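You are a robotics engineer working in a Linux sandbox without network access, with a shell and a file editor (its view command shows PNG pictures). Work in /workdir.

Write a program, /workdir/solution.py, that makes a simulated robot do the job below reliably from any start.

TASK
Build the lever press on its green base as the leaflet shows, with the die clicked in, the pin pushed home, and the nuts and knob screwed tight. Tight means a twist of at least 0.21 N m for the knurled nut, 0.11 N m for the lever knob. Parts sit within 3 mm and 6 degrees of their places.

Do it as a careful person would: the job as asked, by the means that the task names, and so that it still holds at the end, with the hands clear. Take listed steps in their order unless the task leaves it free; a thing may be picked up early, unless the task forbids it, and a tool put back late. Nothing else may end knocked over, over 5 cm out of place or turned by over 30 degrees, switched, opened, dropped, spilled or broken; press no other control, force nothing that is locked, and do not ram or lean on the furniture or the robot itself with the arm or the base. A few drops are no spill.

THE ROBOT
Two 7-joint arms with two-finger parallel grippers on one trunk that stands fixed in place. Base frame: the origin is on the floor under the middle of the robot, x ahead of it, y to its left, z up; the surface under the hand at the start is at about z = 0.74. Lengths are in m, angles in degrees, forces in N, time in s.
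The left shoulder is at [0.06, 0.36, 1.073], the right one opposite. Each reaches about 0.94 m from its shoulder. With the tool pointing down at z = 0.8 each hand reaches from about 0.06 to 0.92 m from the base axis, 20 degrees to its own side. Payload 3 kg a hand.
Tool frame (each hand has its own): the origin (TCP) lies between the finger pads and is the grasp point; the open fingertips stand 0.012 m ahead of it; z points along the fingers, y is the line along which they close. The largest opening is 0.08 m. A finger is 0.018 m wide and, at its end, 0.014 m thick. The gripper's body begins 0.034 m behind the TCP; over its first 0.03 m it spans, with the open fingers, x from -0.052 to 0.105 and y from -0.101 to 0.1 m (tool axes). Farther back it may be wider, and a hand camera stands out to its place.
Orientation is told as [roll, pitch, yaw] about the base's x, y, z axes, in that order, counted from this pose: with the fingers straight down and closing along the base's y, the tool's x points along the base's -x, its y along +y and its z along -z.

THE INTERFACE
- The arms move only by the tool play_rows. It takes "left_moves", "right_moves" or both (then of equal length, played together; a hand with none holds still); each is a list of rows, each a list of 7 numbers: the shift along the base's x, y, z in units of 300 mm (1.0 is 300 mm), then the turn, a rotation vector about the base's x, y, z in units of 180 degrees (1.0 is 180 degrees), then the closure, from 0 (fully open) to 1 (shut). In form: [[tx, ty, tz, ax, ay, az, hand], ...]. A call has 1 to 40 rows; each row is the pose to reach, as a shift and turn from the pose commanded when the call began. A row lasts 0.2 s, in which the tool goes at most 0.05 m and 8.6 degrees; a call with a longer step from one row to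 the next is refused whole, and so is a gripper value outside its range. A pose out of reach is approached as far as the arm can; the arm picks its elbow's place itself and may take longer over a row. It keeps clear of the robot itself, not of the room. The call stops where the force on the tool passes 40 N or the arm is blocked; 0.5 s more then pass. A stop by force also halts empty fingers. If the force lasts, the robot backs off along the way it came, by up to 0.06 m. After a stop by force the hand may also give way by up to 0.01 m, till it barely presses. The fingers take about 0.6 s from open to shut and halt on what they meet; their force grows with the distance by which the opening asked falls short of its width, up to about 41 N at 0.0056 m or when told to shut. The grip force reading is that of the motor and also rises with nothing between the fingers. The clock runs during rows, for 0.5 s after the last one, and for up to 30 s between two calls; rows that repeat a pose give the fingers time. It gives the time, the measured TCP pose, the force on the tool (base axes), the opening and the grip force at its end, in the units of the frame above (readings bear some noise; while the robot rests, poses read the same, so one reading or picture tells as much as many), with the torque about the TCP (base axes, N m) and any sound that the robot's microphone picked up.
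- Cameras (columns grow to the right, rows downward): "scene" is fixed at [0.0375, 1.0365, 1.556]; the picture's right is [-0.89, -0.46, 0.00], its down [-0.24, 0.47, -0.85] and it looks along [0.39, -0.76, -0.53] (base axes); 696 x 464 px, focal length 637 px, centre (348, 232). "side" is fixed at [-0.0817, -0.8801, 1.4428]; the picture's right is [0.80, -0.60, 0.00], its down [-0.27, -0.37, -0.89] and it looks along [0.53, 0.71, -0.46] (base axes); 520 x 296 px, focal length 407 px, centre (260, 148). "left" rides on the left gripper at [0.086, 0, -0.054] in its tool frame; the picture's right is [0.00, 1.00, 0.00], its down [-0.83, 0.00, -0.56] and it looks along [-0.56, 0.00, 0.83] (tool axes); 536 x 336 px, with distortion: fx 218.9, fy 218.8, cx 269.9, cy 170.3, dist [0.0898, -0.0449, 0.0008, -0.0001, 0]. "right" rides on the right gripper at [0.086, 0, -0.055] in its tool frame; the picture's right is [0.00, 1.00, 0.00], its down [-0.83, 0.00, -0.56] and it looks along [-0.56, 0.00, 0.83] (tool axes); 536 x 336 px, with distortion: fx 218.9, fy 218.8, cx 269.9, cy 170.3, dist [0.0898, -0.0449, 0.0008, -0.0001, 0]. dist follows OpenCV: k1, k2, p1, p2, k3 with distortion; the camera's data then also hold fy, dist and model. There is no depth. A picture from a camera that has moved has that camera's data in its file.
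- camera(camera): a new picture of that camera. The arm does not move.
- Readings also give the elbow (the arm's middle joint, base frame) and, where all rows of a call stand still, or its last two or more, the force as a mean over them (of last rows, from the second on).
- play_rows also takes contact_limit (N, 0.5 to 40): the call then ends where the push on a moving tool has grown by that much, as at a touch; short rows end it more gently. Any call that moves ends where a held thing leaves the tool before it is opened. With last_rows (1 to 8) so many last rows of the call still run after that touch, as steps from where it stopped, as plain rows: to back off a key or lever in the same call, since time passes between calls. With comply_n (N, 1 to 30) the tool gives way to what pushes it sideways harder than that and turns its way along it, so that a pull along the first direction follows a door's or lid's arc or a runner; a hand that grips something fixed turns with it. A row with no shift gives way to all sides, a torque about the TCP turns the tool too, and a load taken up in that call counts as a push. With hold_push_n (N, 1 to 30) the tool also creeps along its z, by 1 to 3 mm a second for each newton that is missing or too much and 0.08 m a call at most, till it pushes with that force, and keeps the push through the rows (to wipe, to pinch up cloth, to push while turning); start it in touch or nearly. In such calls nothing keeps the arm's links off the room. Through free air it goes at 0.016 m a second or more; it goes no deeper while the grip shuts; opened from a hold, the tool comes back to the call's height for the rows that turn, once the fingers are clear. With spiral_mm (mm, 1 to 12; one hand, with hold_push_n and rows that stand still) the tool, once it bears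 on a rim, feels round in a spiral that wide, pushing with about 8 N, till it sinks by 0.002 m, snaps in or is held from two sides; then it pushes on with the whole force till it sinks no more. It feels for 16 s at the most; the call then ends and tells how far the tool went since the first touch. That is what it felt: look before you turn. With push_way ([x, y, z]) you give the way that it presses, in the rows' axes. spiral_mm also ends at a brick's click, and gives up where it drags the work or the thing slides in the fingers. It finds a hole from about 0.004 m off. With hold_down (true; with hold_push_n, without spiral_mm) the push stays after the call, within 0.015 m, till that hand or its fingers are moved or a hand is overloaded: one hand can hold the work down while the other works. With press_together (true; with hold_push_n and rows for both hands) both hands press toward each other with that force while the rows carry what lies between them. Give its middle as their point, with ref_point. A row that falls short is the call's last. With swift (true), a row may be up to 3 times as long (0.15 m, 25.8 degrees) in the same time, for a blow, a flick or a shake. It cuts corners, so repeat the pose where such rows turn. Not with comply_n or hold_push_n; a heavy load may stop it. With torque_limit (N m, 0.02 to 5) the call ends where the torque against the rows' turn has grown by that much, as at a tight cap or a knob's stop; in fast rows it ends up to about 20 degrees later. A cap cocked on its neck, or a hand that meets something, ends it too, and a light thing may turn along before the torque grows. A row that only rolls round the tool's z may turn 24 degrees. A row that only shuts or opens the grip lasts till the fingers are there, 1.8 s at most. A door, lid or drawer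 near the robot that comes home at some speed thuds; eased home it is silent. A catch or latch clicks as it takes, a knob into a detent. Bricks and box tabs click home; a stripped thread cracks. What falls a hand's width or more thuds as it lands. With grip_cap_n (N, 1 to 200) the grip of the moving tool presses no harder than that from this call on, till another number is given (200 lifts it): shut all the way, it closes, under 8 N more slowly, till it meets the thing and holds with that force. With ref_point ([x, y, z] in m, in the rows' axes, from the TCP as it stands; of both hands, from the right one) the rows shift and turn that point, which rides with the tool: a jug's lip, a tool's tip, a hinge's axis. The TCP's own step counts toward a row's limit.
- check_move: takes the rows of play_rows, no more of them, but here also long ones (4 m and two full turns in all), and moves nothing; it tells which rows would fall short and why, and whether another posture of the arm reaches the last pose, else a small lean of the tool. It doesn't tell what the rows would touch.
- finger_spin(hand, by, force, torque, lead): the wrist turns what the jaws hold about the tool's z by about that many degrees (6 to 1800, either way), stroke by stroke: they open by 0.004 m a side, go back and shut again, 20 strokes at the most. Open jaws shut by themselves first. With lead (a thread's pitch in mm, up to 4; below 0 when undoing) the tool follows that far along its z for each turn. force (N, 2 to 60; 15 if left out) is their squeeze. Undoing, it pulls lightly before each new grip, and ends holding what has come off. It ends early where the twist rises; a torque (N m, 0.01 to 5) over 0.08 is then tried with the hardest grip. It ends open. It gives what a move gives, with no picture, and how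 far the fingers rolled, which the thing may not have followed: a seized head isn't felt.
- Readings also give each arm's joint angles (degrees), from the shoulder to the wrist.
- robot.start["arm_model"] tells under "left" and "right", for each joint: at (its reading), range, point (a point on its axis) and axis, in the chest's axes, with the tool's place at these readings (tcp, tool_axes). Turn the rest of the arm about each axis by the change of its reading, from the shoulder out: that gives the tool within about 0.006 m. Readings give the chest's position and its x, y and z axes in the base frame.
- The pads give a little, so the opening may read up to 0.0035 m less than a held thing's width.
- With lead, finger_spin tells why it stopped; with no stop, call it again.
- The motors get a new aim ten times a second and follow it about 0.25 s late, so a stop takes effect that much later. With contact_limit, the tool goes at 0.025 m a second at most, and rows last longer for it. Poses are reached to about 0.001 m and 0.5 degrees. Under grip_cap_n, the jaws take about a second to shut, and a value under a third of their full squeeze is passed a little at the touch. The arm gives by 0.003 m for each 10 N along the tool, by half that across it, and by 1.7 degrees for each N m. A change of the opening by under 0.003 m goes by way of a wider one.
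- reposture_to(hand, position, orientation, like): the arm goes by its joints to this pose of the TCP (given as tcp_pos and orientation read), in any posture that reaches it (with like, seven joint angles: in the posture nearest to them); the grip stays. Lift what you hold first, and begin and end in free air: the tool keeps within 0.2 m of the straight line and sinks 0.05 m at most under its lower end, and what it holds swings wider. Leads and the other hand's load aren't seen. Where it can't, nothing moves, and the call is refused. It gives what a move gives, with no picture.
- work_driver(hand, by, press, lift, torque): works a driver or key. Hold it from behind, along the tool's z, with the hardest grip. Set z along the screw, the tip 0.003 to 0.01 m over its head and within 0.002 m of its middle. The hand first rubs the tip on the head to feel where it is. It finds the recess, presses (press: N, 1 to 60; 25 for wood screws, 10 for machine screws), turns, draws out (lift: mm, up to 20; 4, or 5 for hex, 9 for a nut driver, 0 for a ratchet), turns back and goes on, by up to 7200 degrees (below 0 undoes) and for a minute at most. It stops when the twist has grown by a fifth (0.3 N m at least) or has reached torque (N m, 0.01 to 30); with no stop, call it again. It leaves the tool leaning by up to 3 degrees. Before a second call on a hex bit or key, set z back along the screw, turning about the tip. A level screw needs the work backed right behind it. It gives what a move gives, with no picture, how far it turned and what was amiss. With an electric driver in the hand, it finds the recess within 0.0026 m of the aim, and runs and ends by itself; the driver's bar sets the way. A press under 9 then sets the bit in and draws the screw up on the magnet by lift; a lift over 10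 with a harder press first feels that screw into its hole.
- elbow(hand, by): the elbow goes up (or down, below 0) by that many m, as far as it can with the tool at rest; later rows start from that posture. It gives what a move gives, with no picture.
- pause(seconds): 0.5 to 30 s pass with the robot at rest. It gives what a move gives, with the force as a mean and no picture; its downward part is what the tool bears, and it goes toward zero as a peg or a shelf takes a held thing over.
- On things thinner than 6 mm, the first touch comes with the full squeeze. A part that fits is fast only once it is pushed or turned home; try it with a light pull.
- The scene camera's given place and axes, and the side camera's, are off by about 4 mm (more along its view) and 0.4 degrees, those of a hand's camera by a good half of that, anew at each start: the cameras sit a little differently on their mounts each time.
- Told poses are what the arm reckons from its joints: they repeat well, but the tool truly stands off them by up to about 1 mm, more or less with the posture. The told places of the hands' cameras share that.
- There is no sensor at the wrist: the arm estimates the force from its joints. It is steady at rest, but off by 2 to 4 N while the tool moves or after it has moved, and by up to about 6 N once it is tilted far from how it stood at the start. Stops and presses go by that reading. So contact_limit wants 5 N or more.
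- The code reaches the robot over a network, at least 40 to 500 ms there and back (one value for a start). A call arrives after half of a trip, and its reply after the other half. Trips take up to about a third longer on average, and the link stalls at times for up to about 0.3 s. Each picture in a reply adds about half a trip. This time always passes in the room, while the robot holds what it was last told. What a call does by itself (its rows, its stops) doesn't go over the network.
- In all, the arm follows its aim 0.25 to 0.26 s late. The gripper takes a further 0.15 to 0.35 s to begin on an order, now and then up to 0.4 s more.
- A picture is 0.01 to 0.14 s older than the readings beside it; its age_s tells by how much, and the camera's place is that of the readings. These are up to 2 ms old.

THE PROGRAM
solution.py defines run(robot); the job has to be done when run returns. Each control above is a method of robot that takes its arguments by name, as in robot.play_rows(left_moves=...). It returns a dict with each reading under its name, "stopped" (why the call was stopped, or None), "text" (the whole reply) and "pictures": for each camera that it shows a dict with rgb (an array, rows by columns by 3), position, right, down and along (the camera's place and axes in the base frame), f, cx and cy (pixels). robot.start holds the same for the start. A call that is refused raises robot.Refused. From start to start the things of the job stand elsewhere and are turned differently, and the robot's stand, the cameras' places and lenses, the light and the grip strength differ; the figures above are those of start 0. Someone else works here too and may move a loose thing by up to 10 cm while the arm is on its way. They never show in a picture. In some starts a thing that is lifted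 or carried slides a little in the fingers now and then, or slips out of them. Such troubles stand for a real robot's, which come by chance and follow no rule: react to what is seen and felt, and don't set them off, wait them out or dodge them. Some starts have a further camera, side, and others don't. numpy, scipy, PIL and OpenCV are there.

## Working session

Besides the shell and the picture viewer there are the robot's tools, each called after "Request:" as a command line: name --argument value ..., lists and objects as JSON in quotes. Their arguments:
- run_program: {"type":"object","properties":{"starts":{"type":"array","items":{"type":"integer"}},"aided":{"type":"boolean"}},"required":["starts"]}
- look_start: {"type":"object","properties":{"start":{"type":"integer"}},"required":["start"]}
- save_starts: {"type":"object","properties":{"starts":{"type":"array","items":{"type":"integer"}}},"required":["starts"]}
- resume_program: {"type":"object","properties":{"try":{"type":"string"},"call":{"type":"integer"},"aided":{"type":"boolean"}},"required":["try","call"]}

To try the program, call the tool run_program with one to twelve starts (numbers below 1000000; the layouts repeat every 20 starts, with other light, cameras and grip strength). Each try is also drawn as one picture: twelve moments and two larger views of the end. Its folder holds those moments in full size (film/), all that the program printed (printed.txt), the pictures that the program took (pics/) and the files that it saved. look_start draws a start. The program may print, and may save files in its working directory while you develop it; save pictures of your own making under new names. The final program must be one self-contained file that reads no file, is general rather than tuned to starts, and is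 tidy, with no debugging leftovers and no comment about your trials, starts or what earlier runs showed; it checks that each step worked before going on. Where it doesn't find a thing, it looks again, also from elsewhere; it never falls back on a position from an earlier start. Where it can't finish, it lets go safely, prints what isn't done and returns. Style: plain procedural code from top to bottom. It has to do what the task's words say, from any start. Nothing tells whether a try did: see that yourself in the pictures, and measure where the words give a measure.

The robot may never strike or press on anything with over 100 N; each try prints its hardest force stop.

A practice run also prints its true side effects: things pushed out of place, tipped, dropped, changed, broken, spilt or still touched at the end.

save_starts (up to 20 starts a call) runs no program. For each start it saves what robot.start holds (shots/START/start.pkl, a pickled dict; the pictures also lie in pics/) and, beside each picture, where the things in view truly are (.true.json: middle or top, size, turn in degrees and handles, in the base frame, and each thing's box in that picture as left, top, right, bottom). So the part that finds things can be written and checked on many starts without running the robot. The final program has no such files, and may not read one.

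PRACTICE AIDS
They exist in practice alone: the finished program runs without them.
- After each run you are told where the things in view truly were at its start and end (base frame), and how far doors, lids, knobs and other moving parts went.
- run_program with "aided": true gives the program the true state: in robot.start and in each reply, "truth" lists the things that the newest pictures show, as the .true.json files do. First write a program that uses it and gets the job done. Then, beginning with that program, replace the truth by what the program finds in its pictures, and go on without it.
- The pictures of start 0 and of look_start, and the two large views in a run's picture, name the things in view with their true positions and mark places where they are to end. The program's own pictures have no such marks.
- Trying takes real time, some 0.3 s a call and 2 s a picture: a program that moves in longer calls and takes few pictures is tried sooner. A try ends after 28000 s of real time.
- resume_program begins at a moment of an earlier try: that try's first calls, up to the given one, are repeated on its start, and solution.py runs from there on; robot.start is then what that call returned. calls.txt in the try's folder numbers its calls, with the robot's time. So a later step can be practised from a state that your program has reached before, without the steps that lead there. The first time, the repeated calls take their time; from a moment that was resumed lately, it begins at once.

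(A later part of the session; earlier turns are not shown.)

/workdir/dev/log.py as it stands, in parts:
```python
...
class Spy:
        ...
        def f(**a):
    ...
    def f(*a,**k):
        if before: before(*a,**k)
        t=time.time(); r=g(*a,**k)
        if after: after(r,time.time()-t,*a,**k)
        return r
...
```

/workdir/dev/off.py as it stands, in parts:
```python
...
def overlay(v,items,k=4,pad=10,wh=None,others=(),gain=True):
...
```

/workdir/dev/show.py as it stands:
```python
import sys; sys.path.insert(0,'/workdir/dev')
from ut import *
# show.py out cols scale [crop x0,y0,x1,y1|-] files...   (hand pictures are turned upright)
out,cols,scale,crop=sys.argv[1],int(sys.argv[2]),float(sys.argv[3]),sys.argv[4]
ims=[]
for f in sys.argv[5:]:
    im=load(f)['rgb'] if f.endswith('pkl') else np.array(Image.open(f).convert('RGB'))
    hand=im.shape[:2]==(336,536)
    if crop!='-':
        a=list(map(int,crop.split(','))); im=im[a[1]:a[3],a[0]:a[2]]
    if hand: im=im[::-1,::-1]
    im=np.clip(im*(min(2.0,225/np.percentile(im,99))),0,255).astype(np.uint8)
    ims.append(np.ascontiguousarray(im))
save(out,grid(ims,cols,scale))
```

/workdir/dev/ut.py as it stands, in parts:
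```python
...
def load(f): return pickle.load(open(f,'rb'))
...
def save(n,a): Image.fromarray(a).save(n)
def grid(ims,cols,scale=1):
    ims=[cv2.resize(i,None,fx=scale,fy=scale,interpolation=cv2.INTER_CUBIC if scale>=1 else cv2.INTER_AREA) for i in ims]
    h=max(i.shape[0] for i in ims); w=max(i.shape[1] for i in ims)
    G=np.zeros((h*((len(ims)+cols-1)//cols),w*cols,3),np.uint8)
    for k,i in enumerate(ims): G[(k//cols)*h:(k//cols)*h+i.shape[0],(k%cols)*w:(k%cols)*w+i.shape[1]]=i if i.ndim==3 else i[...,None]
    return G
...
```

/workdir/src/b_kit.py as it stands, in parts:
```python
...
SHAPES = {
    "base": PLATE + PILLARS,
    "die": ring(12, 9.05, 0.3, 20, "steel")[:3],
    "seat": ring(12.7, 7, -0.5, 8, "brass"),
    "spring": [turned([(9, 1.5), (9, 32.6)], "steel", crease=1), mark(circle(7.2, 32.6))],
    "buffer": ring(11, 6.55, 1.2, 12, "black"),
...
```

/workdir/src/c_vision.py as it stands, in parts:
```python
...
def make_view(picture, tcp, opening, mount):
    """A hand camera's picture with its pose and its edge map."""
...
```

```bash
cd /workdir && grep -v "  play" runs/017_start0/log.txt | cut -c1-230 | head -150
```

```text
#75 spot 17 s [('bar', -28, 197, 0, -179, 0), ('buffer', 36, 307, 0, 0, 0), ('buffer', 89, -93, 0, 0, 0), ('washer', -160, -241, 18, 0, 0), ('washer', -169, -191, 18, 0, 0), ('knob', -198, -129, 0, 0, 0), ('die', 53, 188, 0, 0, 0)
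#75 base [644.9  90.6 740.3] 0.02 leaflet [189.    2.1   0.   -4.    0. ]
#76 PLAN die left final cost 5.9 pick [ 53.1 187.8  21.  -34.  180. ] put [  0.   0.  29. -58. 180.] 7.0 s
#84   took [ 0.7  0.  -0.6  0.  -0.   0. ] seen [-0.6  0.   0.3  0.   0.3 -0. ] 0.74 w 23.1 [[53.0, 187.0, 10.0, -127.0, 0]]
#87   held px 0.1 score 0.76 [ 0.3  0.  -0.2 -0.   0.2  0. ] w 23.1 believed [ 0.3  0.7 73.1] [[1.0, 0.0, 72.0, -151.0, 0]]
#89   held px 0.2 score 0.78 [ 0.3  0.  -0.2 -0.   0.2 -0. ] w 23.1 believed [-0.3 -0.3 36.5] [[0.0, -1.0, 36.0, -151.0, 0]]
#90   lineup [-0.3  0.   0.1  0.   0.  -0. ]
#98   CHECK die True 0.74 [ 0.  -0.4  0.2  0.   0.   0. ] 0.97 [[0.0, -1.0, 18.0, -151.0, 0]]
#99 PLAN seat left final cost 2.8 pick [-115.5  163.6   13.   -40.   180. ] put [ -0.  48.  79. -34. 180.] 0.8 s
#103 PRINT Trying again: the seat is not where it was seen
#117 spot 0 s [('seat', -89, 107, 0, 0, 0)] missing []
#118 PLAN seat left final cost 2.9 pick [-89.  107.4  13.  -22.  180. ] put [ -0.  48.  79. -34. 180.] 1.0 s
#126   took [ 0.1  0.  -0.7  0.  -0.1  0. ] seen [-1.  -0.   0.5  0.  -0.4  0. ] 0.7 w 24.9 [[131.0, 10.0, 4.0, -143.0, 0], [-89.0, 106.0, 4.0, -9.0, 0]]
#129   held px 0.2 score 0.65 [-0.   0.   0.   0.   0.4 -0. ] w 24.9 believed [ -0.   48.3 160.5] [[131.0, 10.0, 4.0, -143.0, 0], [0.0, 48.0, 161.0, -20.0, 0]]
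#131   held px 0.1 score 0.63 [-0.1 -0.   0.1  0.  -0.1  0. ] w 24.9 believed [  0.3  48.  123.9] [[131.0, 10.0, 4.0, -143.0, 0], [0.0, 47.0, 124.0, -20.0, 0]]
#132   lineup [-0.4 -0.   0.   0.   0.  -0. ]
#139   CHECK seat True 0.76 [-0.  -0.2 -0.1  0.   0.   0. ] 0.71 [[131.0, 10.0, 4.0, -143.0, 0], [0.0, 47.0, 18.0, -20.0, 0]]
#140 PLAN seat left final cost 3.8 pick [131.8  12.   13.  -22.  180. ] put [  0. -48.  79. -64. 180.] 0.4 s
#148   took [ 0.   0.  -0.5  0.   0.1  0. ] seen [-0.6 -0.1  0.3 -0.  -0.   0. ] 0.76 w 24.9 [[131.0, 10.0, 4.0, -143.0, 0], [0.0, 47.0, 18.0, -20.0, 0]]
#151   held px 0.1 score 0.65 [-0.1  0.   0.   0.   0.2  0. ] w 24.9 believed [  0.1 -47.8 161.2] [[0.0, -48.0, 161.0, 175.0, 0], [0.0, 47.0, 18.0, -20.0, 0]]
#153   held px 0.2 score 0.61 [-0.   0.1  0.  -0.   0.1 -0. ] w 24.9 believed [  0.2 -48.2 123.6] [[0.0, -49.0, 124.0, 175.0, 0], [0.0, 47.0, 18.0, -20.0, 0]]
#154   lineup [-0.2  0.1  0.2  0.   0.  -0. ]
#161   CHECK seat True 0.79 [-0.  -0.1  0.   0.   0.   0. ] 0.69 [[0.0, -49.0, 18.0, 175.0, 0], [0.0, 47.0, 18.0, -20.0, 0]]
#162 PLAN spring left final cost 4.7 pick [ 79.8 282.6  26.  -28.  180. ] put [ -0.  48.  79. -64. 180.] 0.6 s
#170   took [ 0.2  0.  -0.   0.   0.   0. ] seen [-1.8  0.   0.1  0.  -2.9  0. ] 0.65 w 17.7 [[-134.0, 217.0, 17.0, 117.0, 0], [80.0, 282.0, 17.0, 179.0, 0]]
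#173   held px 0.5 score 0.69 [ 0.4  0.1 -0.2 -0.  -0.9 -0. ] w 17.7 believed [  0.6  48.1 173.7] [[-134.0, 217.0, 17.0, 117.0, 0], [1.0, 47.0, 174.0, 143.0, 0]]
#175   held px 0.7 score 0.66 [ 0.4  0.2 -0.2  0.  -1.1  0. ] w 17.7 believed [ -0.3  48.6 136.9] [[-134.0, 217.0, 17.0, 117.0, 0], [0.0, 48.0, 137.0, 143.0, 0]]
#176   lineup [-0.2  0.1  0.3  0.   0.  -0.1]
#183   CHECK spring True 0.39 [-0.2 -0.1 -0.5  0.   0.   0. ] 0.91 [[-134.0, 217.0, 17.0, 117.0, 0], [0.0, 47.0, 39.0, 143.0, 0]]
#184 PLAN spring left final cost 4.5 pick [-134.   217.6   26.   -34.   180. ] put [  0. -48.  79. -64. 180.] 0.4 s
#192   took [ 0.1  0.   0.7  0.  -0.1  0. ] seen [-0.2  0.1  0.2  0.  -0.1 -0. ] 0.74 w 17.4 [[-134.0, 217.0, 17.0, 117.0, 0], [0.0, 47.0, 39.0, 143.0, 0]]
#195   SLID px 2.0 score 0.80 [ 3.7  0.2 -2.9 -0.  -2.8  0. ] w 17.4 believed [ -1.5 -45.4 177.6] [[0.0, -49.0, 175.0, 86.0, 0], [0.0, 47.0, 39.0, 143.0, 0]]
#195 PRINT Trying again: the spring slid in the fingers
#199   held px 0.0 score 0.80 [-0.1 -0.   0.1 -0.   0.   0. ] w 17.4 believed [-141.   197.5   47.2] [[-139.0, 195.0, 45.0, 116.0, 3], [0.0, 47.0, 39.0, 143.0, 0]]
#204 PLAN spring left final cost 4.5 pick [-140.8  197.3   26.   -38.   180. ] put [  0. -48.  79. -64. 180.] 0.3 s
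#212   took [ 0.   0.  -0.5  0.  -0.2  0. ] seen [-0.9  0.3  0.1 -0.  -0.4  0. ] 0.68 w 17.7 [[-139.0, 195.0, 17.0, 115.0, 0], [0.0, 47.0, 39.0, 143.0, 0]]
#215   SLID px 1.7 score 0.76 [ 1.7 -0.  -0.6  0.  -3.7 -0. ] w 17.7 believed [ -0.1 -47.6 174.8] [[0.0, -49.0, 174.0, 89.0, 0], [0.0, 47.0, 39.0, 143.0, 0]]
#215 PRINT Trying again: the spring slid in the fingers
#219   held px 0.2 score 0.79 [-0.1 -0.1  0.1 -0.   0.3  0. ] w 17.7 believed [-141.1  197.    47.4] [[-141.0, 196.0, 46.0, 118.0, 4], [0.0, 47.0, 39.0, 143.0, 0]]
#224 PLAN spring left final cost 4.5 pick [-140.8  197.3   26.   -38.   180. ] put [  0. -48.  79. -64. 180.] 0.3 s
#232   took [-0.4  0.  -0.   0.   0.2  0. ] seen [-0.8  0.3  0.2  0.  -0.5 -0. ] 0.69 w 17.7 [[-142.0, 197.0, 17.0, 118.0, 0], [0.0, 47.0, 39.0, 143.0, 0]]
#235   SLID px 1.7 score 0.74 [ 1.7  0.  -0.6  0.  -3.8  0. ] w 17.7 believed [  0.1 -47.6 174.8] [[0.0, -49.0, 174.0, 92.0, 0], [0.0, 47.0, 39.0, 143.0, 0]]
#235 PRINT Trying again: the spring slid in the fingers
#239   held px 0.3 score 0.77 [-0.1 -0.1  0.1 -0.   0.4  0. ] w 17.7 believed [-141.2  197.5   46.8] [[-141.0, 196.0, 46.0, 122.0, 4], [0.0, 47.0, 39.0, 143.0, 0]]
#244 PLAN spring left final cost 4.5 pick [-140.8  197.3   26.   -38.   180. ] put [  0. -48.  79. -64. 180.] 0.3 s
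#252   took [-0.4  0.   0.1  0.   0.1  0. ] seen [-0.2  0.2  0.1  0.  -0.  -0. ] 0.69 w 18.0 [[-142.0, 197.0, 17.0, 122.0, 0], [0.0, 47.0, 39.0, 143.0, 0]]
#255   held px 0.4 score 0.67 [ 0.1 -0.1 -0.1  0.  -0.3  0. ] w 18.0 believed [ -0.  -48.  174.4] [[0.0, -49.0, 175.0, 96.0, 0], [0.0, 47.0, 39.0, 143.0, 0]]
#257   SLID px 2.9 score 0.72 [ 0.6  0.1 -1.1  0.  -4.   0. ] w 18.0 believed [ -0.1 -47.5 137.1] [[0.0, -48.0, 137.0, 96.0, 0], [0.0, 47.0, 39.0, 143.0, 0]]
#257 PRINT Trying again: the spring slid in the fingers
#261   held px 0.2 score 0.76 [ 0.4 -0.1 -0.3  0.   0.1 -0. ] w 18.0 believed [-140.9  197.5   46.9] [[-141.0, 197.0, 46.0, 126.0, 4], [0.0, 47.0, 39.0, 143.0, 0]]
#266 PLAN spring left final cost 4.5 pick [-140.8  197.3   26.   -38.   180. ] put [  0. -48.  79. -64. 180.] 0.3 s
#274   took [-0.5  0.   0.4  0.  -0.1  0. ] seen [-0.4 -0.   0.3  0.   0.  -0. ] 0.69 w 18.0 [[-142.0, 197.0, 17.0, 126.0, 0], [0.0, 47.0, 39.0, 143.0, 0]]
#277   held px 0.2 score 0.63 [ 0.2 -0.1 -0.2  0.  -0.2 -0. ] w 18.0 believed [ -0.4 -48.2 173.8] [[0.0, -49.0, 174.0, 100.0, 0], [0.0, 47.0, 39.0, 143.0, 0]]
#279   held px 0.2 score 0.62 [ 0.3 -0.  -0.2  0.  -0.2 -0. ] w 18.0 believed [  0.3 -48.1 137.2] [[0.0, -49.0, 137.0, 100.0, 0], [0.0, 47.0, 39.0, 143.0, 0]]
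#280   lineup [-0.2  0.1  0.2  0.   0.   0. ]
#287   CHECK spring True 0.52 [-0.3 -0.9 -0.8  0.   0.   0. ] 0.89 [[0.0, -50.0, 39.0, 100.0, 0], [0.0, 47.0, 39.0, 143.0, 0]]
#288 PLAN bar left final cost 1.2 pick [-28.4 197.2  15.  -88.9 180. ] put [  0.   0.  73. -90. 180.] 0.2 s
#296   took [ 0.1  0.   0.5  0.  -0.1  0. ] seen [ 0.   0.1 -0.   0.  -0.1 -0.2] 0.93 w 31.8 [[-28.0, 197.0, 7.0, -89.0, 0]]
#299   held px 0.3 score 0.86 [-0.1 -0.1  0.2 -0.  -0.1  0. ] w 31.8 believed [  0.    0.  164.6] [[0.0, -1.0, 164.0, -90.0, 0]]
#301   held px 0.3 score 0.87 [-0.  -0.1  0.1 -0.  -0.1  0.1] w 31.8 believed [ -0.2   0.  126.9] [[0.0, -1.0, 127.0, -90.0, 0]]
#302   lineup [ 0.2  0.3 -0.3  0.   0.   0.1]
#309   CHECK bar True 0.9 [-0.4 -0.5 -0.3  0.   0.   0.2] 0.9 [[0.0, -1.0, 63.0, -90.0, 0]]
#310 PLAN buffer left final cost 3.8 pick [ 36.1 306.5  13.5 -28.  180. ] put [ -0.  48.  85. -34. 180.] 0.9 s
#318   took [-0.1  0.   0.2  0.   0.3  0. ] seen [ 0.4  0.1 -1.4  0.  -1.4 -0. ] 0.77 w 20.7 [[89.0, -94.0, 6.0, -145.0, 0], [36.0, 306.0, 7.0, -179.0, 0]]
#321   held px 0.3 score 0.74 [-0.  -0.1  0.   0.   0.7 -0. ] w 20.7 believed [ -0.4  48.4 163.4] [[89.0, -94.0, 6.0, -145.0, 0], [0.0, 47.0, 163.0, 175.0, 0]]
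#323   held px 0.3 score 0.69 [-0.  -0.1 -0.1 -0.   0.9  0. ] w 20.7 believed [  0.1  47.9 126.4] [[89.0, -94.0, 6.0, -145.0, 0], [0.0, 47.0, 127.0, 175.0, 0]]
#324   lineup [-0.5 -0.2  0.1  0.   0.  -0.1]
#331   CHECK buffer True 0.69 [-0.2 -0.3 -0.5  0.   0.   0. ] 0.51 [[89.0, -94.0, 6.0, -145.0, 0], [0.0, 47.0, 76.0, 175.0, 0]]
#333 PLAN buffer right final cost 5.5 pick [ 89.4 -92.5  13.5   2.  180. ] put [  0. -48.  85.  32. 180.] 3.6 s
#341   took [ 0.   0.  -0.5  0.  -0.   0. ] seen [ 0.6 -0.  -1.1 -0.  -1.2 -0. ] 0.77 w 20.4 [[89.0, -94.0, 7.0, -144.0, 0], [0.0, 47.0, 76.0, 175.0, 0]]
#344   held px 0.2 score 0.77 [ 0.1 -0.  -0.1 -0.   0.5  0. ] w 20.4 believed [ -0.3 -48.2 163.7] [[0.0, -49.0, 163.0, -114.0, 0], [0.0, 47.0, 76.0, 175.0, 0]]
#346   held px 0.2 score 0.81 [ 0.  -0.  -0.1  0.   0.5  0. ] w 20.4 believed [ -0.2 -47.8 126.7] [[0.0, -49.0, 126.0, -114.0, 0], [0.0, 47.0, 76.0, 175.0, 0]]
#347   lineup [ 0.2  0.5 -0.2  0.   0.   0.1]
#356   CHECK buffer True 0.71 [-0.1  0.6 -0.2  0.   0.   0. ] 0.59 [[0.0, -49.0, 76.0, -114.0, 0], [0.0, 47.0, 76.0, 175.0, 0]]
#358 PLAN punch left final cost 0.3 pick [-190.1   45.1   60.   -46.   180. ] put [  0.   0. 101. -52. 180.] 2.1 s
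#366   took [ 0.8  0.  -0.8  0.   0.1  0. ] seen [-0.2 -0.   0.2 -0.   0.3 -0. ] 0.51 w 13.2 [[-190.0, 44.0, 40.0, -103.0, 0]]
#369   held px 0.4 score 0.63 [-0.2  0.   0.1 -0.  -0.3  0. ] w 13.2 believed [ -0.2  -0.5 153.3] [[0.0, -2.0, 152.0, -109.0, 0]]
#371   held px 0.2 score 0.67 [-0.3  0.   0.1  0.  -0.1  0. ] w 13.2 believed [  0.1   0.1 115.7] [[1.0, -1.0, 115.0, -109.0, 1]]
#372   lineup [-0.1  0.1  0.1  0.   0.   0.2]
#378   CHECK punch True 0.61 [ 0.1 -0.8  0.1  0.   0.   0. ] 1.0 [[1.0, -1.0, 80.0, -109.0, 0]]
#380 PLAN bridge right final cost 1.6 pick [ -30.9 -139.    40.    77.4  180. ] put [ 34.    0.  123.5   0.  180. ] 1.6 s
#388   took [-0.1  0.   0.2  0.   0.1  0. ] seen [-0.   0.1  0.   0.   0.1  0.2] 0.87 w 27.9 [[-35.0, -159.0, 25.0, -13.0, 0]]
#391   held px 0.4 score 0.83 [ 0.   0.   0.1 -0.   0.  -0.1] w 27.9 believed [ 15.4  -0.3 188.1] [[16.0, -2.0, 187.0, -90.0, 0]]
#393   held px 0.4 score 0.82 [-0.   0.1  0.2 -0.   0.1 -0.1] w 27.9 believed [ 15.2  -0.1 150.9] [[15.0, -2.0, 150.0, -90.0, 0]]
#394   lineup [-0.2  0.4  0.1  0.   0.   0.1]
#401   CHECK bridge True 0.78 [-0.7  0.8  0.8 -0.   5.6  0. ] 0.53 [[17.0, -1.0, 107.0, -90.0, 6]]
#403 PLAN washer left final cost 6.3 pick [-169.4 -191.4   25.   -64.   180. ] put [ -0.  48. 111. -46. 180.] 2.3 s
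#411   took [ 0.   0.  -0.1  0.   0.   0. ] seen [-0.4 -0.   0.2 -0.   0.2  0. ] 0.79 w 20.7 [[-170.0, -192.0, 21.0, -79.0, 1], [-161.0, -242.0, 20.0, -79.0, 0]]
#414   held px 0.1 score 0.60 [-0.2 -0.   0.1  0.   0.3  0. ] w 20.7 believed [ -0.2  48.3 159.7] [[0.0, 48.0, 160.0, -61.0, 1], [-161.0, -242.0, 20.0, -79.0, 0]]
#416   held px 0.1 score 0.63 [-0.2 -0.   0.1 -0.  -0.  -0. ] w 20.7 believed [ -0.2  47.9 122.3] [[0.0, 47.0, 122.0, -61.0, 1], [-161.0, -242.0, 20.0, -79.0, 0]]
#417   lineup [-0.6 -0.2 -0.   0.   0.  -0. ]
#423   CHECK washer True 0.42 [-0. -0. -0.  0.  0.  0.] 0.97 [[0.0, 47.0, 100.0, -61.0, 5], [-161.0, -242.0, 20.0, -79.0, 0]]
#425 PLAN washer right final cost 6.3 pick [-160.1 -240.5   25.    44.   180. ] put [  0. -48. 111.  56. 180.] 1.9 s
#433   took [ 0.6  0.  -0.9  0.  -0.   0. ] seen [-0.5 -0.   0.1  0.   0.6 -0. ] 0.78 w 20.7 [[0.0, 47.0, 100.0, -61.0, 5], [-161.0, -242.0, 21.0, -79.0, 1]]
#436   SLID px 2.5 score 0.78 [-8.  -0.   5.9 -0.  -8.4  0. ] w 20.7 believed [  5.2 -40.6 152.9] [[0.0, 47.0, 100.0, -61.0, 5], [0.0, -50.0, 159.0, -67.0, 1]]
#436 PRINT Trying again: the washer slid in the fingers
#440   held px 0.2 score 0.80 [-0.  -0.  -0.2  0.   0.6  0. ] w 20.7 believed [ -93.  -198.7   32.5] [[0.0, 47.0, 100.0, -61.0, 5], [-100.0, -205.0, 39.0, -85.0, 8]]
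#445 PLAN washer right final cost 4.8 pick [ -92.8 -198.7   13.    34.   180. ] put [  0. -48. 111.  56. 180.] 0.8 s
#453   took [-0.   0.   5.4  0.  -0.1  0. ] seen [-0.3 -0.1  0.1  0.  -0.1 -0. ] 0.64 w 20.7 [[0.0, 47.0, 100.0, -61.0, 5], [-100.0, -205.0, 3.0, -85.0, 0]]
#456   held px 0.1 score 0.70 [-0.1 -0.   0.2 -0.  -0.4 -0. ] w 20.7 believed [  0.3 -48.2 159.3] [[0.0, 47.0, 100.0, -61.0, 5], [0.0, -50.0, 159.0, -63.0, 0]]
#458   held px 0.2 score 0.73 [-0.1  0.1  0.1 -0.  -0.4  0. ] w 20.7 believed [ -0.2 -47.6 122.1] [[0.0, 47.0, 100.0, -61.0, 5], [-1.0, -49.0, 122.0, -63.0, 0]]
#459   lineup [ 0.3 -0.   0.3  0.   0.   0.1]
#465   CHECK washer True 0.54 [ 0.2 -0.   0.8  0.   0.   0. ] 0.95 [[0.0, 47.0, 100.0, -61.0, 5], [0.0, -49.0, 100.0, -63.0, 5]]
#467 PLAN nut left final cost 0.6 pick [-95.3  12.1  17.  -22.  180. ] put [ -0.  48. 126. -40. 180.] 2.7 s
#475   took [ 0.3  0.  -0.6  0.   0.   0. ] seen [ 0.6 -0.1 -0.4  0.   0.7 -0. ] 0.69 w 26.7 [[-103.0, -294.0, 8.0, 175.0, 0], [-95.0, 11.0, 8.0, 131.0, 0]]
#478   held px 0.1 score 0.70 [-0.1 -0.1  0.1 -0.  -0.1 -0. ] w 26.7 believed [  0.3  48.4 166. ] [[-103.0, -294.0, 8.0, 175.0, 0], [0.0, 48.0, 166.0, 113.0, 0]]
#480   held px 0.3 score 0.75 [-0.1 -0.1  0.  -0.  -0.2  0. ] w 26.7 believed [ -0.1  47.8 128.4] [[-103.0, -294.0, 8.0, 175.0, 0], [0.0, 47.0, 128.0, 113.0, 0]]
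#481   lineup [-0.6 -0.3 -0.   0.   0.   0. ]
#543   CHECK nut True 0.82 [-0.1 -0.4 -0.5  0.   0.   0. ] 0.92 [[-103.0, -294.0, 8.0, 175.0, 0], [0.0, 47.0, 110.0, 39.0, 0]]
#545 PLAN nut right final cost 0.6 pick [-101.9 -293.6   17.    20.   180. ] put [  0. -48. 126.  50. 180.] 1.9 s
#553   took [ 0.   0.  -0.6  0.   0.1  0. ] seen [ 0.6 -0.  -0.4  0.   0.1  0. ] 0.84 w 27.0 [[-103.0, -295.0, 8.0, 174.0, 0], [0.0, 47.0, 110.0, 39.0, 0]]
#556   held px 0.2 score 0.70 [ 0.4  0.  -0.2  0.   0.2 -0. ] w 27.0 believed [  0.2 -48.4 166.1] [[0.0, -50.0, 166.0, -155.0, 0], [0.0, 47.0, 110.0, 39.0, 0]]
#558   held px 0.2 score 0.76 [ 0.4  0.  -0.4  0.  -0.1 -0. ] w 27.0 believed [  0.6 -48.3 129.2] [[0.0, -50.0, 129.0, -155.0, 0], [0.0, 47.0, 110.0, 39.0, 0]]
#559   lineup [0.3 0.1 0.2 0.  0.  0.1]
#621   CHECK nut True 0.83 [0.1 0.  0.5 0.  0.  0. ] 0.91 [[0.0, -49.0, 110.0, 177.0, 0], [0.0, 47.0, 110.0, 39.0, 0]]
#622 PLAN lever right final cost 3.3 pick [  28.  -320.5   13.5   -7.   180. ] put [  1.    0.  128.5   0.  180. ] 0.2 s
#630   took [-0.1  0.   0.2  0.  -0.2  0. ] seen [-0.1 -0.  -0.1  0.  -0.3 -0. ] 0.88 w 12.0 [[15.0, -320.0, 10.0, -97.0, 0]]
#633   held px 0.3 score 0.77 [-0.  0.  0. -0.  0.  0.] w 12.0 believed [-10.7  -0.3 192.5] [[-11.0, -2.0, 192.0, -90.0, 0]]
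#635   held px 0.6 score 0.78 [-0.   0.  -0.3  0.  -0.3  0. ] w 12.0 believed [-11.4   0.1 155.1] [[-12.0, -1.0, 155.0, -90.0, 0]]
#636   lineup [-0.3  0.5  0.4  0.   0.  -0. ]
#642   CHECK lever True 0.59 [-0.1  0.9  0.   0.   0.   0.1] 0.97 [[-12.0, -1.0, 124.0, -90.0, 1]]
#644 PLAN pin left final cost 5.5 pick [-178.5  -61.5   13.  -112.7  180. ] put [ 35.3 -36.  127.2 -90.  168. ] 1.8 s
#652   took [-0.2  0.  -0.3  0.   0.   0. ] seen [ 0.8 -0.  -0.5  0.   1.9  0.2] 0.68 w 14.4 [[-172.0, -46.0, 7.0, 179.0, 90]]
#655   SLID px 1.7 score 0.72 [ 2.  -0.1 -1.4 -0.   2.  -0.8] w 14.4 believed [ 34.1 -42.2 169.4] [[34.0, -45.0, 166.0, -179.0, 90]]
#655 PRINT Trying again: the pin slid in the fingers
#659   held px 0.9 score 0.77 [-0.6  0.   0.3  0.  -0.6  0.4] w 14.4 believed [-71.6 229.7  36.9] [[-69.0, 228.0, 34.0, -31.0, 86]]
#664 PLAN pin left final cost 4.9 pick [-55.1 220.3  13.  -30.  180. ] put [ 35.3 -36.  127.2 -90.  168. ] 0.2 s
#672   took [-0.1  0.   0.   0.  -0.2  0. ] seen [-0.2 -0.1 -0.5  0.   1.4 -0.4] 0.75 w 14.4 [[-68.0, 227.0, 7.0, 45.0, 90]]
#675   SLID px 1.7 score 0.67 [-0.5  0.   0.4 -0.   0.1 -0.9] w 14.4 believed [ 33.8 -45.6 167.5] [[34.0, -46.0, 167.0, 180.0, 90]]
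#675 PRINT Trying again: the pin slid in the fingers
#679   SLID px 1.7 score 0.77 [ 0.1  0.1 -0.1 -0.  -0.1  0.9] w 14.4 believed [-71.  229.8  36.8] [[-71.0, 230.0, 36.0, -23.0, 89]]
#684 PLAN pin left final cost 4.9 pick [-55.1 220.3  13.  -30.  180. ] put [ 35.3 -36.  127.2 -90.  168. ] 0.1 s
#692   took [-0.2  0.  -0.4 -0.  -0.2  0. ] seen [ 0.4 -0.1 -0.3 -0.   1.4 -0.4] 0.76 w 14.4 [[-71.0, 229.0, 7.0, 11.0, 90]]
#695   SLID px 1.6 score 0.68 [-0.2  0.   0.2  0.  -0.  -0.9] w 14.4 believed [ 33.9 -44.4 167. ] [[34.0, -45.0, 166.0, -179.0, 90]]
#695 PRINT Trying again: the pin slid in the fingers
#699   SLID px 1.7 score 0.77 [-0.1  0.  -0.   0.   0.   0.9] w 14.4 believed [-70.5 229.9  36.5] [[-71.0, 230.0, 36.0, -31.0, 89]]
#704 PLAN pin left final cost 4.9 pick [-55.1 220.3  13.  -30.  180. ] put [ 35.3 -36.  127.2 -90.  168. ] 0.2 s
#712   took [-0.1  0.   0.   0.   0.1  0. ] seen [ 0.1 -0.1 -0.9 -0.   1.6 -0.1] 0.75 w 14.4 [[-71.0, 228.0, 7.0, -118.0, 90]]
#715   held px 1.1 score 0.70 [ 0.  -0.   0.  -0.   0.3 -0.6] w 14.4 believed [ 34.2 -44.8 166.5] [[34.0, -45.0, 167.0, -179.0, 90]]
#717   held px 1.2 score 0.67 [-0.1  0.   0.1  0.   0.1 -0.7] w 14.4 believed [ 33.1 -44.6 129.4] [[33.0, -45.0, 130.0, -180.0, 90]]
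#718   lineup [-0.2  0.   0.5  0.   0.  -0.1]
#727   CHECK pin True 0.52 [-0.5 -0.9 -0.2  0.   0.  -0.2] 0.76 [[33.0, -10.0, 121.0, 166.0, 93]]
#728 PLAN knob left final cost 0.4 pick [-197.8 -128.8   23.   -58.   180. ] put [-83.  -0. 156. -46. 180.] 0.6 s
#736   took [-0.3  0.   0.5  0.  -0.   0. ] seen [-1.6  0.2  0.7  0.  -1.8  0. ] 0.68 w 28.5 []
#739   held px 0.2 score 0.69 [-0.   0.1  0.   0.   0.1  0. ] w 28.5 believed [-82.9  -0.4 201.4] []
#741   SLID px 13.3 score 0.77 [  0.3   0.    1.1   0.  -27.5   0. ] w 28.5 believed [-80.7  -2.2 163.6] []
#741 PRINT Trying again: the knob slid in the fingers
#745   SLID px 3.4 score 0.81 [ 3.8 -0.1 -2.3 -0.   4.9 -0. ] w 28.5 believed [-107.   186.6   51.9] []
#750 PLAN knob left final cost 0.3 pick [-104.8  185.3   23.   -38.   180. ] put [-83.  -0. 156. -46. 180.] 0.4 s
#758   took [-0.7  0.  -0.2  0.  -0.1  0. ] seen [-2.5  0.3  1.6  0.  -2.9  0. ] 0.65 w 28.5 []
```

```bash
cd /workdir && ls -la --time-style=full-iso solution.py runs/017_start0/log.txt runs/017_start1/log.txt runs/017_start0/film.png runs/017_start1/film.png; ls -la --time-style=full-iso runs/017_start1/v*.pkl | sed -n '1p;$p'; du -sh runs; df -h . | tail -1; grep -v "  play" runs/017_start1/log.txt | cut -c1-150 | grep -E "CHECK|SLID|PRINT"; grep -E "torque" runs/017_start1/log.txt | cut -c1-260 | tail -18
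```

```text
-rw-r--r-- 1 agent agent 1632327 1970-01-01 00:00:00.000000000 +0000 runs/017_start0/film.png
-rw-r--r-- 1 agent agent   36968 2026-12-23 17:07:07.004709288 +0000 runs/017_start0/log.txt
-rw-r--r-- 1 agent agent 1787917 1970-01-01 00:00:00.000000000 +0000 runs/017_start1/film.png
-rw-r--r-- 1 agent agent   23808 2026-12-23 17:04:40.080703918 +0000 runs/017_start1/log.txt
-rw-r--r-- 1 agent agent   63676 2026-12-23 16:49:30.692477015 +0000 solution.py
-rw-r--r-- 1 agent agent 253469 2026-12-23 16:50:27.142419750 +0000 runs/017_start1/v0004.pkl
-rw-r--r-- 1 agent agent 263554 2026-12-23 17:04:40.053626203 +0000 runs/017_start1/v0625.pkl
828M	runs
/dev/vda        252G  2.3G   79G   3% /
#98   CHECK die True 0.73 [ 0.2 -0.1  0.6  0.   0.   0. ] 1.0 [[-0.0, 0.0, 18.0, 135.0, 0]]
#120   CHECK seat True 0.8 [ 0.2 -0.1  0.6  0.   0.   0. ] 0.68 [[-0.0, 48.0, 18.0, -124.0, 0], [48.0, 121.0, 4.0, -162.0, 0]]
#142   CHECK seat True 0.82 [ 0.2 -0.1  0.7  0.   0.   0. ] 0.68 [[-0.0, 48.0, 18.0, -124.0, 0], [-0.0, -48.0, 18.0, -146.0, 0]]
#164   CHECK spring True 0.44 [ 0.2 -0.5  0.7  0.   0.   0. ] 0.81 [[-229.0, 117.0, 17.0, -108.0, 0], [1.0, 47.0, 39.0, 101.0, 0]]
#186   CHECK spring True 0.42 [0.1 0.8 0.5 0.  0.  0. ] 0.88 [[-0.0, -47.0, 39.0, -121.0, 0], [1.0, 47.0, 39.0, 101.0, 0]]
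#208   CHECK bar True 0.91 [ 0.2  0.5  0.3  0.   0.  -0.1] 0.87 [[-0.0, 0.0, 63.0, -90.0, 0]]
#230   CHECK buffer True 0.69 [-0.  -0.2 -0.   0.   0.   0. ] 0.43 [[-137.0, -10.0, 6.0, -56.0, 0], [-0.0, 48.0, 76.0, 48.0, 0]]
#253   CHECK buffer True 0.66 [-0.1  0.2 -0.2  0.   0.   0. ] 0.41 [[-0.0, -48.0, 76.0, -67.0, 0], [-0.0, 48.0, 76.0, 48.0, 0]]
#275   CHECK punch True 0.6 [0.1 0.5 0.3 0.  0.  0. ] 1.0 [[-0.0, 1.0, 80.0, -85.0, 0]]
#299   CHECK bridge True 0.77 [-0.8  0.6  0.6 -0.   6.1 -0.1] 0.46 [[17.0, 1.0, 106.0, -90.0, 6]]
#321   CHECK washer True 0.55 [ 0.3 -0.   1.   0.   0.   0. ] 0.92 [[-0.0, 48.0, 100.0, -48.0, 6], [-178.0, -155.0, 20.0, -64.0, 0]]
#343   CHECK washer True 0.5 [0.2 0.1 0.8 0.  0.  0. ] 0.98 [[-0.0, 48.0, 100.0, -48.0, 6], [-0.0, -48.0, 100.0, -76.0, 6]]
#420   CHECK nut True 0.84 [0.1 0.1 0.6 0.  0.  0. ] 0.8 [[84.0, -111.0, 8.0, -161.0, 0], [-0.0, 48.0, 110.0, -5.0, 0]]
#497   CHECK nut True 0.86 [0.  0.1 0.3 0.  0.  0. ] 0.93 [[-0.0, -48.0, 110.0, 131.0, 0], [-0.0, 48.0, 110.0, -5.0, 0]]
#518   CHECK lever True 0.61 [-0.1  1.   0.1  0.   0.  -0. ] 0.89 [[-12.0, 1.0, 124.0, -90.0, 1]]
#542   CHECK pin True 0.65 [ 0.5 -0.6  0.3  0.   0.  -0. ] 0.84 [[34.0, -9.0, 121.0, 167.0, 93]]
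#625   CHECK knob True 0.64 [-0.   0.5 -0.2  0.   0.   0. ] 0.79 []
#625 PRINT The press is built.
#460   play r 12 {'torque_limit': 0.36} t 735.8 [  0.6 -48.3 123.2] [-0.1, 0.0, -21.8] F [4.7, -0.7, -3.5] Mz 0.06 w 26.2 36.4
#465   play r 12 {'torque_limit': 0.36} t 745.5 [  0.4 -48.5 122.3] [-0.1, 0.1, -21.7] F [2.7, -1.2, -1.9] Mz -0.11 w 27.2 36.2
#470   play r 12 {'torque_limit': 0.36} t 755.4 [ -0.  -48.  121.8] [0.0, 0.2, -21.5] F [1.0, 0.7, -0.7] Mz -0.11 w 26.2 35.7
#475   play r 12 {'torque_limit': 0.36} t 765.1 [  0.6 -48.2 120.7] [0.0, -0.2, -21.6] F [4.8, -0.6, -3.6] Mz -0.17 w 27.2 36.1
#480   play r 12 {'torque_limit': 0.36} t 775.0 [  0.1 -48.1 120.5] [-0.1, -0.2, -21.7] F [0.8, -0.8, -0.8] Mz -0.05 w 26.2 35.8
#485   play r 12 {'torque_limit': 0.36} t 785.4 [ -0.2 -48.1 120. ] [0.1, 0.0, -14.4] F [1.2, -0.2, -3.8] Mz 0.07 w 26.2 36.1 stopped in row 12 (right hand): the torque grew by the amount asked; the commanded pose is now the m
#490   play r 38 {'torque_limit': 0.36} t 794.3 [  0.1 -48.1 120. ] [-0.1, -0.2, 166.0] F [1.3, -1.0, -2.2] Mz -0.07 w 26.2 36.4 stopped in row 7 (right hand): the torque grew by the amount asked; the commanded pose is now the me
#567   play r 12 {'torque_limit': 0.3} t 917.1 [-83.1  -0.3 156.5] [-0.3, -0.2, -14.1] F [8.6, -0.5, -2.9] Mz 0.03 w 28.5 35.8
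#572   play r 12 {'torque_limit': 0.3} t 927.6 [-82.8   0.  155.8] [-0.4, -0.3, -14.2] F [6.5, 1.3, -2.2] Mz -0.02 w 28.5 35.6
#577   play r 12 {'torque_limit': 0.3} t 938.4 [-83.    0.1 154.5] [0.0, 0.0, -14.0] F [5.3, -1.7, -3.3] Mz -0.1 w 28.8 35.8
#582   play r 12 {'torque_limit': 0.3} t 948.1 [-82.8  -0.2 154. ] [0.0, -0.3, -13.9] F [6.9, -0.1, -3.1] Mz 0.0 w 28.5 36.5
#587   play r 12 {'torque_limit': 0.3} t 958.7 [-82.8  -0.5 153.3] [0.1, -0.2, -13.8] F [4.5, -1.6, -1.9] Mz -0.08 w 28.5 35.5
#592   play r 12 {'torque_limit': 0.3} t 968.8 [-82.   -0.4 152.8] [-0.2, -0.4, -13.9] F [8.9, 1.0, -2.5] Mz -0.06 w 28.8 35.8
#597   play r 12 {'torque_limit': 0.3} t 979.1 [-83.3  -0.3 152. ] [0.0, -0.4, -13.9] F [6.8, -0.6, -3.6] Mz -0.05 w 28.8 35.7
#602   play r 12 {'torque_limit': 0.3} t 989.7 [-82.8  -0.3 151.8] [0.1, -0.4, -14.1] F [6.4, -0.9, -2.8] Mz -0.09 w 28.8 35.6
#607   play r 12 {'torque_limit': 0.3} t 1000.2 [-82.5  -0.1 151.1] [0.2, -0.3, -13.8] F [5.6, 0.5, -3.2] Mz -0.13 w 28.8 36.5
#612   play r 12 {'torque_limit': 0.3} t 1008.8 [-86.2   2.7 150.8] [-0.2, -0.4, 170.5] F [-3.1, -1.0, -0.3] Mz -0.25 w 28.5 35.9 stopped in row 4 (right hand): the torque grew by the amount asked; the commanded pose is now the me
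#618   play r 38 {'torque_limit': 0.3} t 1018.2 [-83.6   0.9 150.6] [0.3, 0.1, 170.4] F [0.2, -0.6, -2.5] Mz 0.12 w 28.5 35.6 stopped in row 7 (right hand): the torque grew by the amount asked; the commanded pose is now the me
```

```bash
cd /workdir && cat >> dev/off.py <<'EOF'
def V(f):
    p=pickle.load(open(f,'rb')); p['rgb']=cv2.imdecode(p['png'],-1)
    v=make_view(p,p['tcp_mm'],p['opening'],p['mount']); v.update(load=p['load'],truth=p['truth'],things=p['things'],base=p['base'],file=f,raw=p['rgb'])
    return v
def views_of(run,lo=0,hi=99999): return [f for f in sorted(glob.glob(f'/workdir/runs/{run}/v*.pkl')) if lo<=int(f[-8:-4])<=hi]
EOF
python - <<'EOF'
import re
s=open('/workdir/dev/show.py').read()
s=s.replace("im=load(f)['rgb'] if f.endswith('pkl') else","im=(lambda p: p['rgb'] if 'rgb' in p else cv2.imdecode(p['png'],-1))(pickle.load(open(f,'rb'))) if f.endswith('pkl') else").replace("from ut import *","from ut import *\nimport pickle,cv2")
open('/workdir/dev/show.py','w').write(s)
EOF
cat > /tmp/a.py <<'EOF'
exec(open('/workdir/dev/off.py').read())
ims=[]
for n in (735,739,741,191,195,432,436,651,655):
    v=V(f'/workdir/runs/017_start0/v{n:04d}.pkl')
    L=v['load'] or V(views_of('017_start0',n+1)[0])['load']
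    k=L['thing']['kind']
    ims.append(overlay(v,[(SHAPES[k],v['tool']@L['held'])],k=3,wh=(130,130)))
save('v/a.png',grid(ims,3,1))
EOF
python /tmp/a.py
```

```text
(no output)
```

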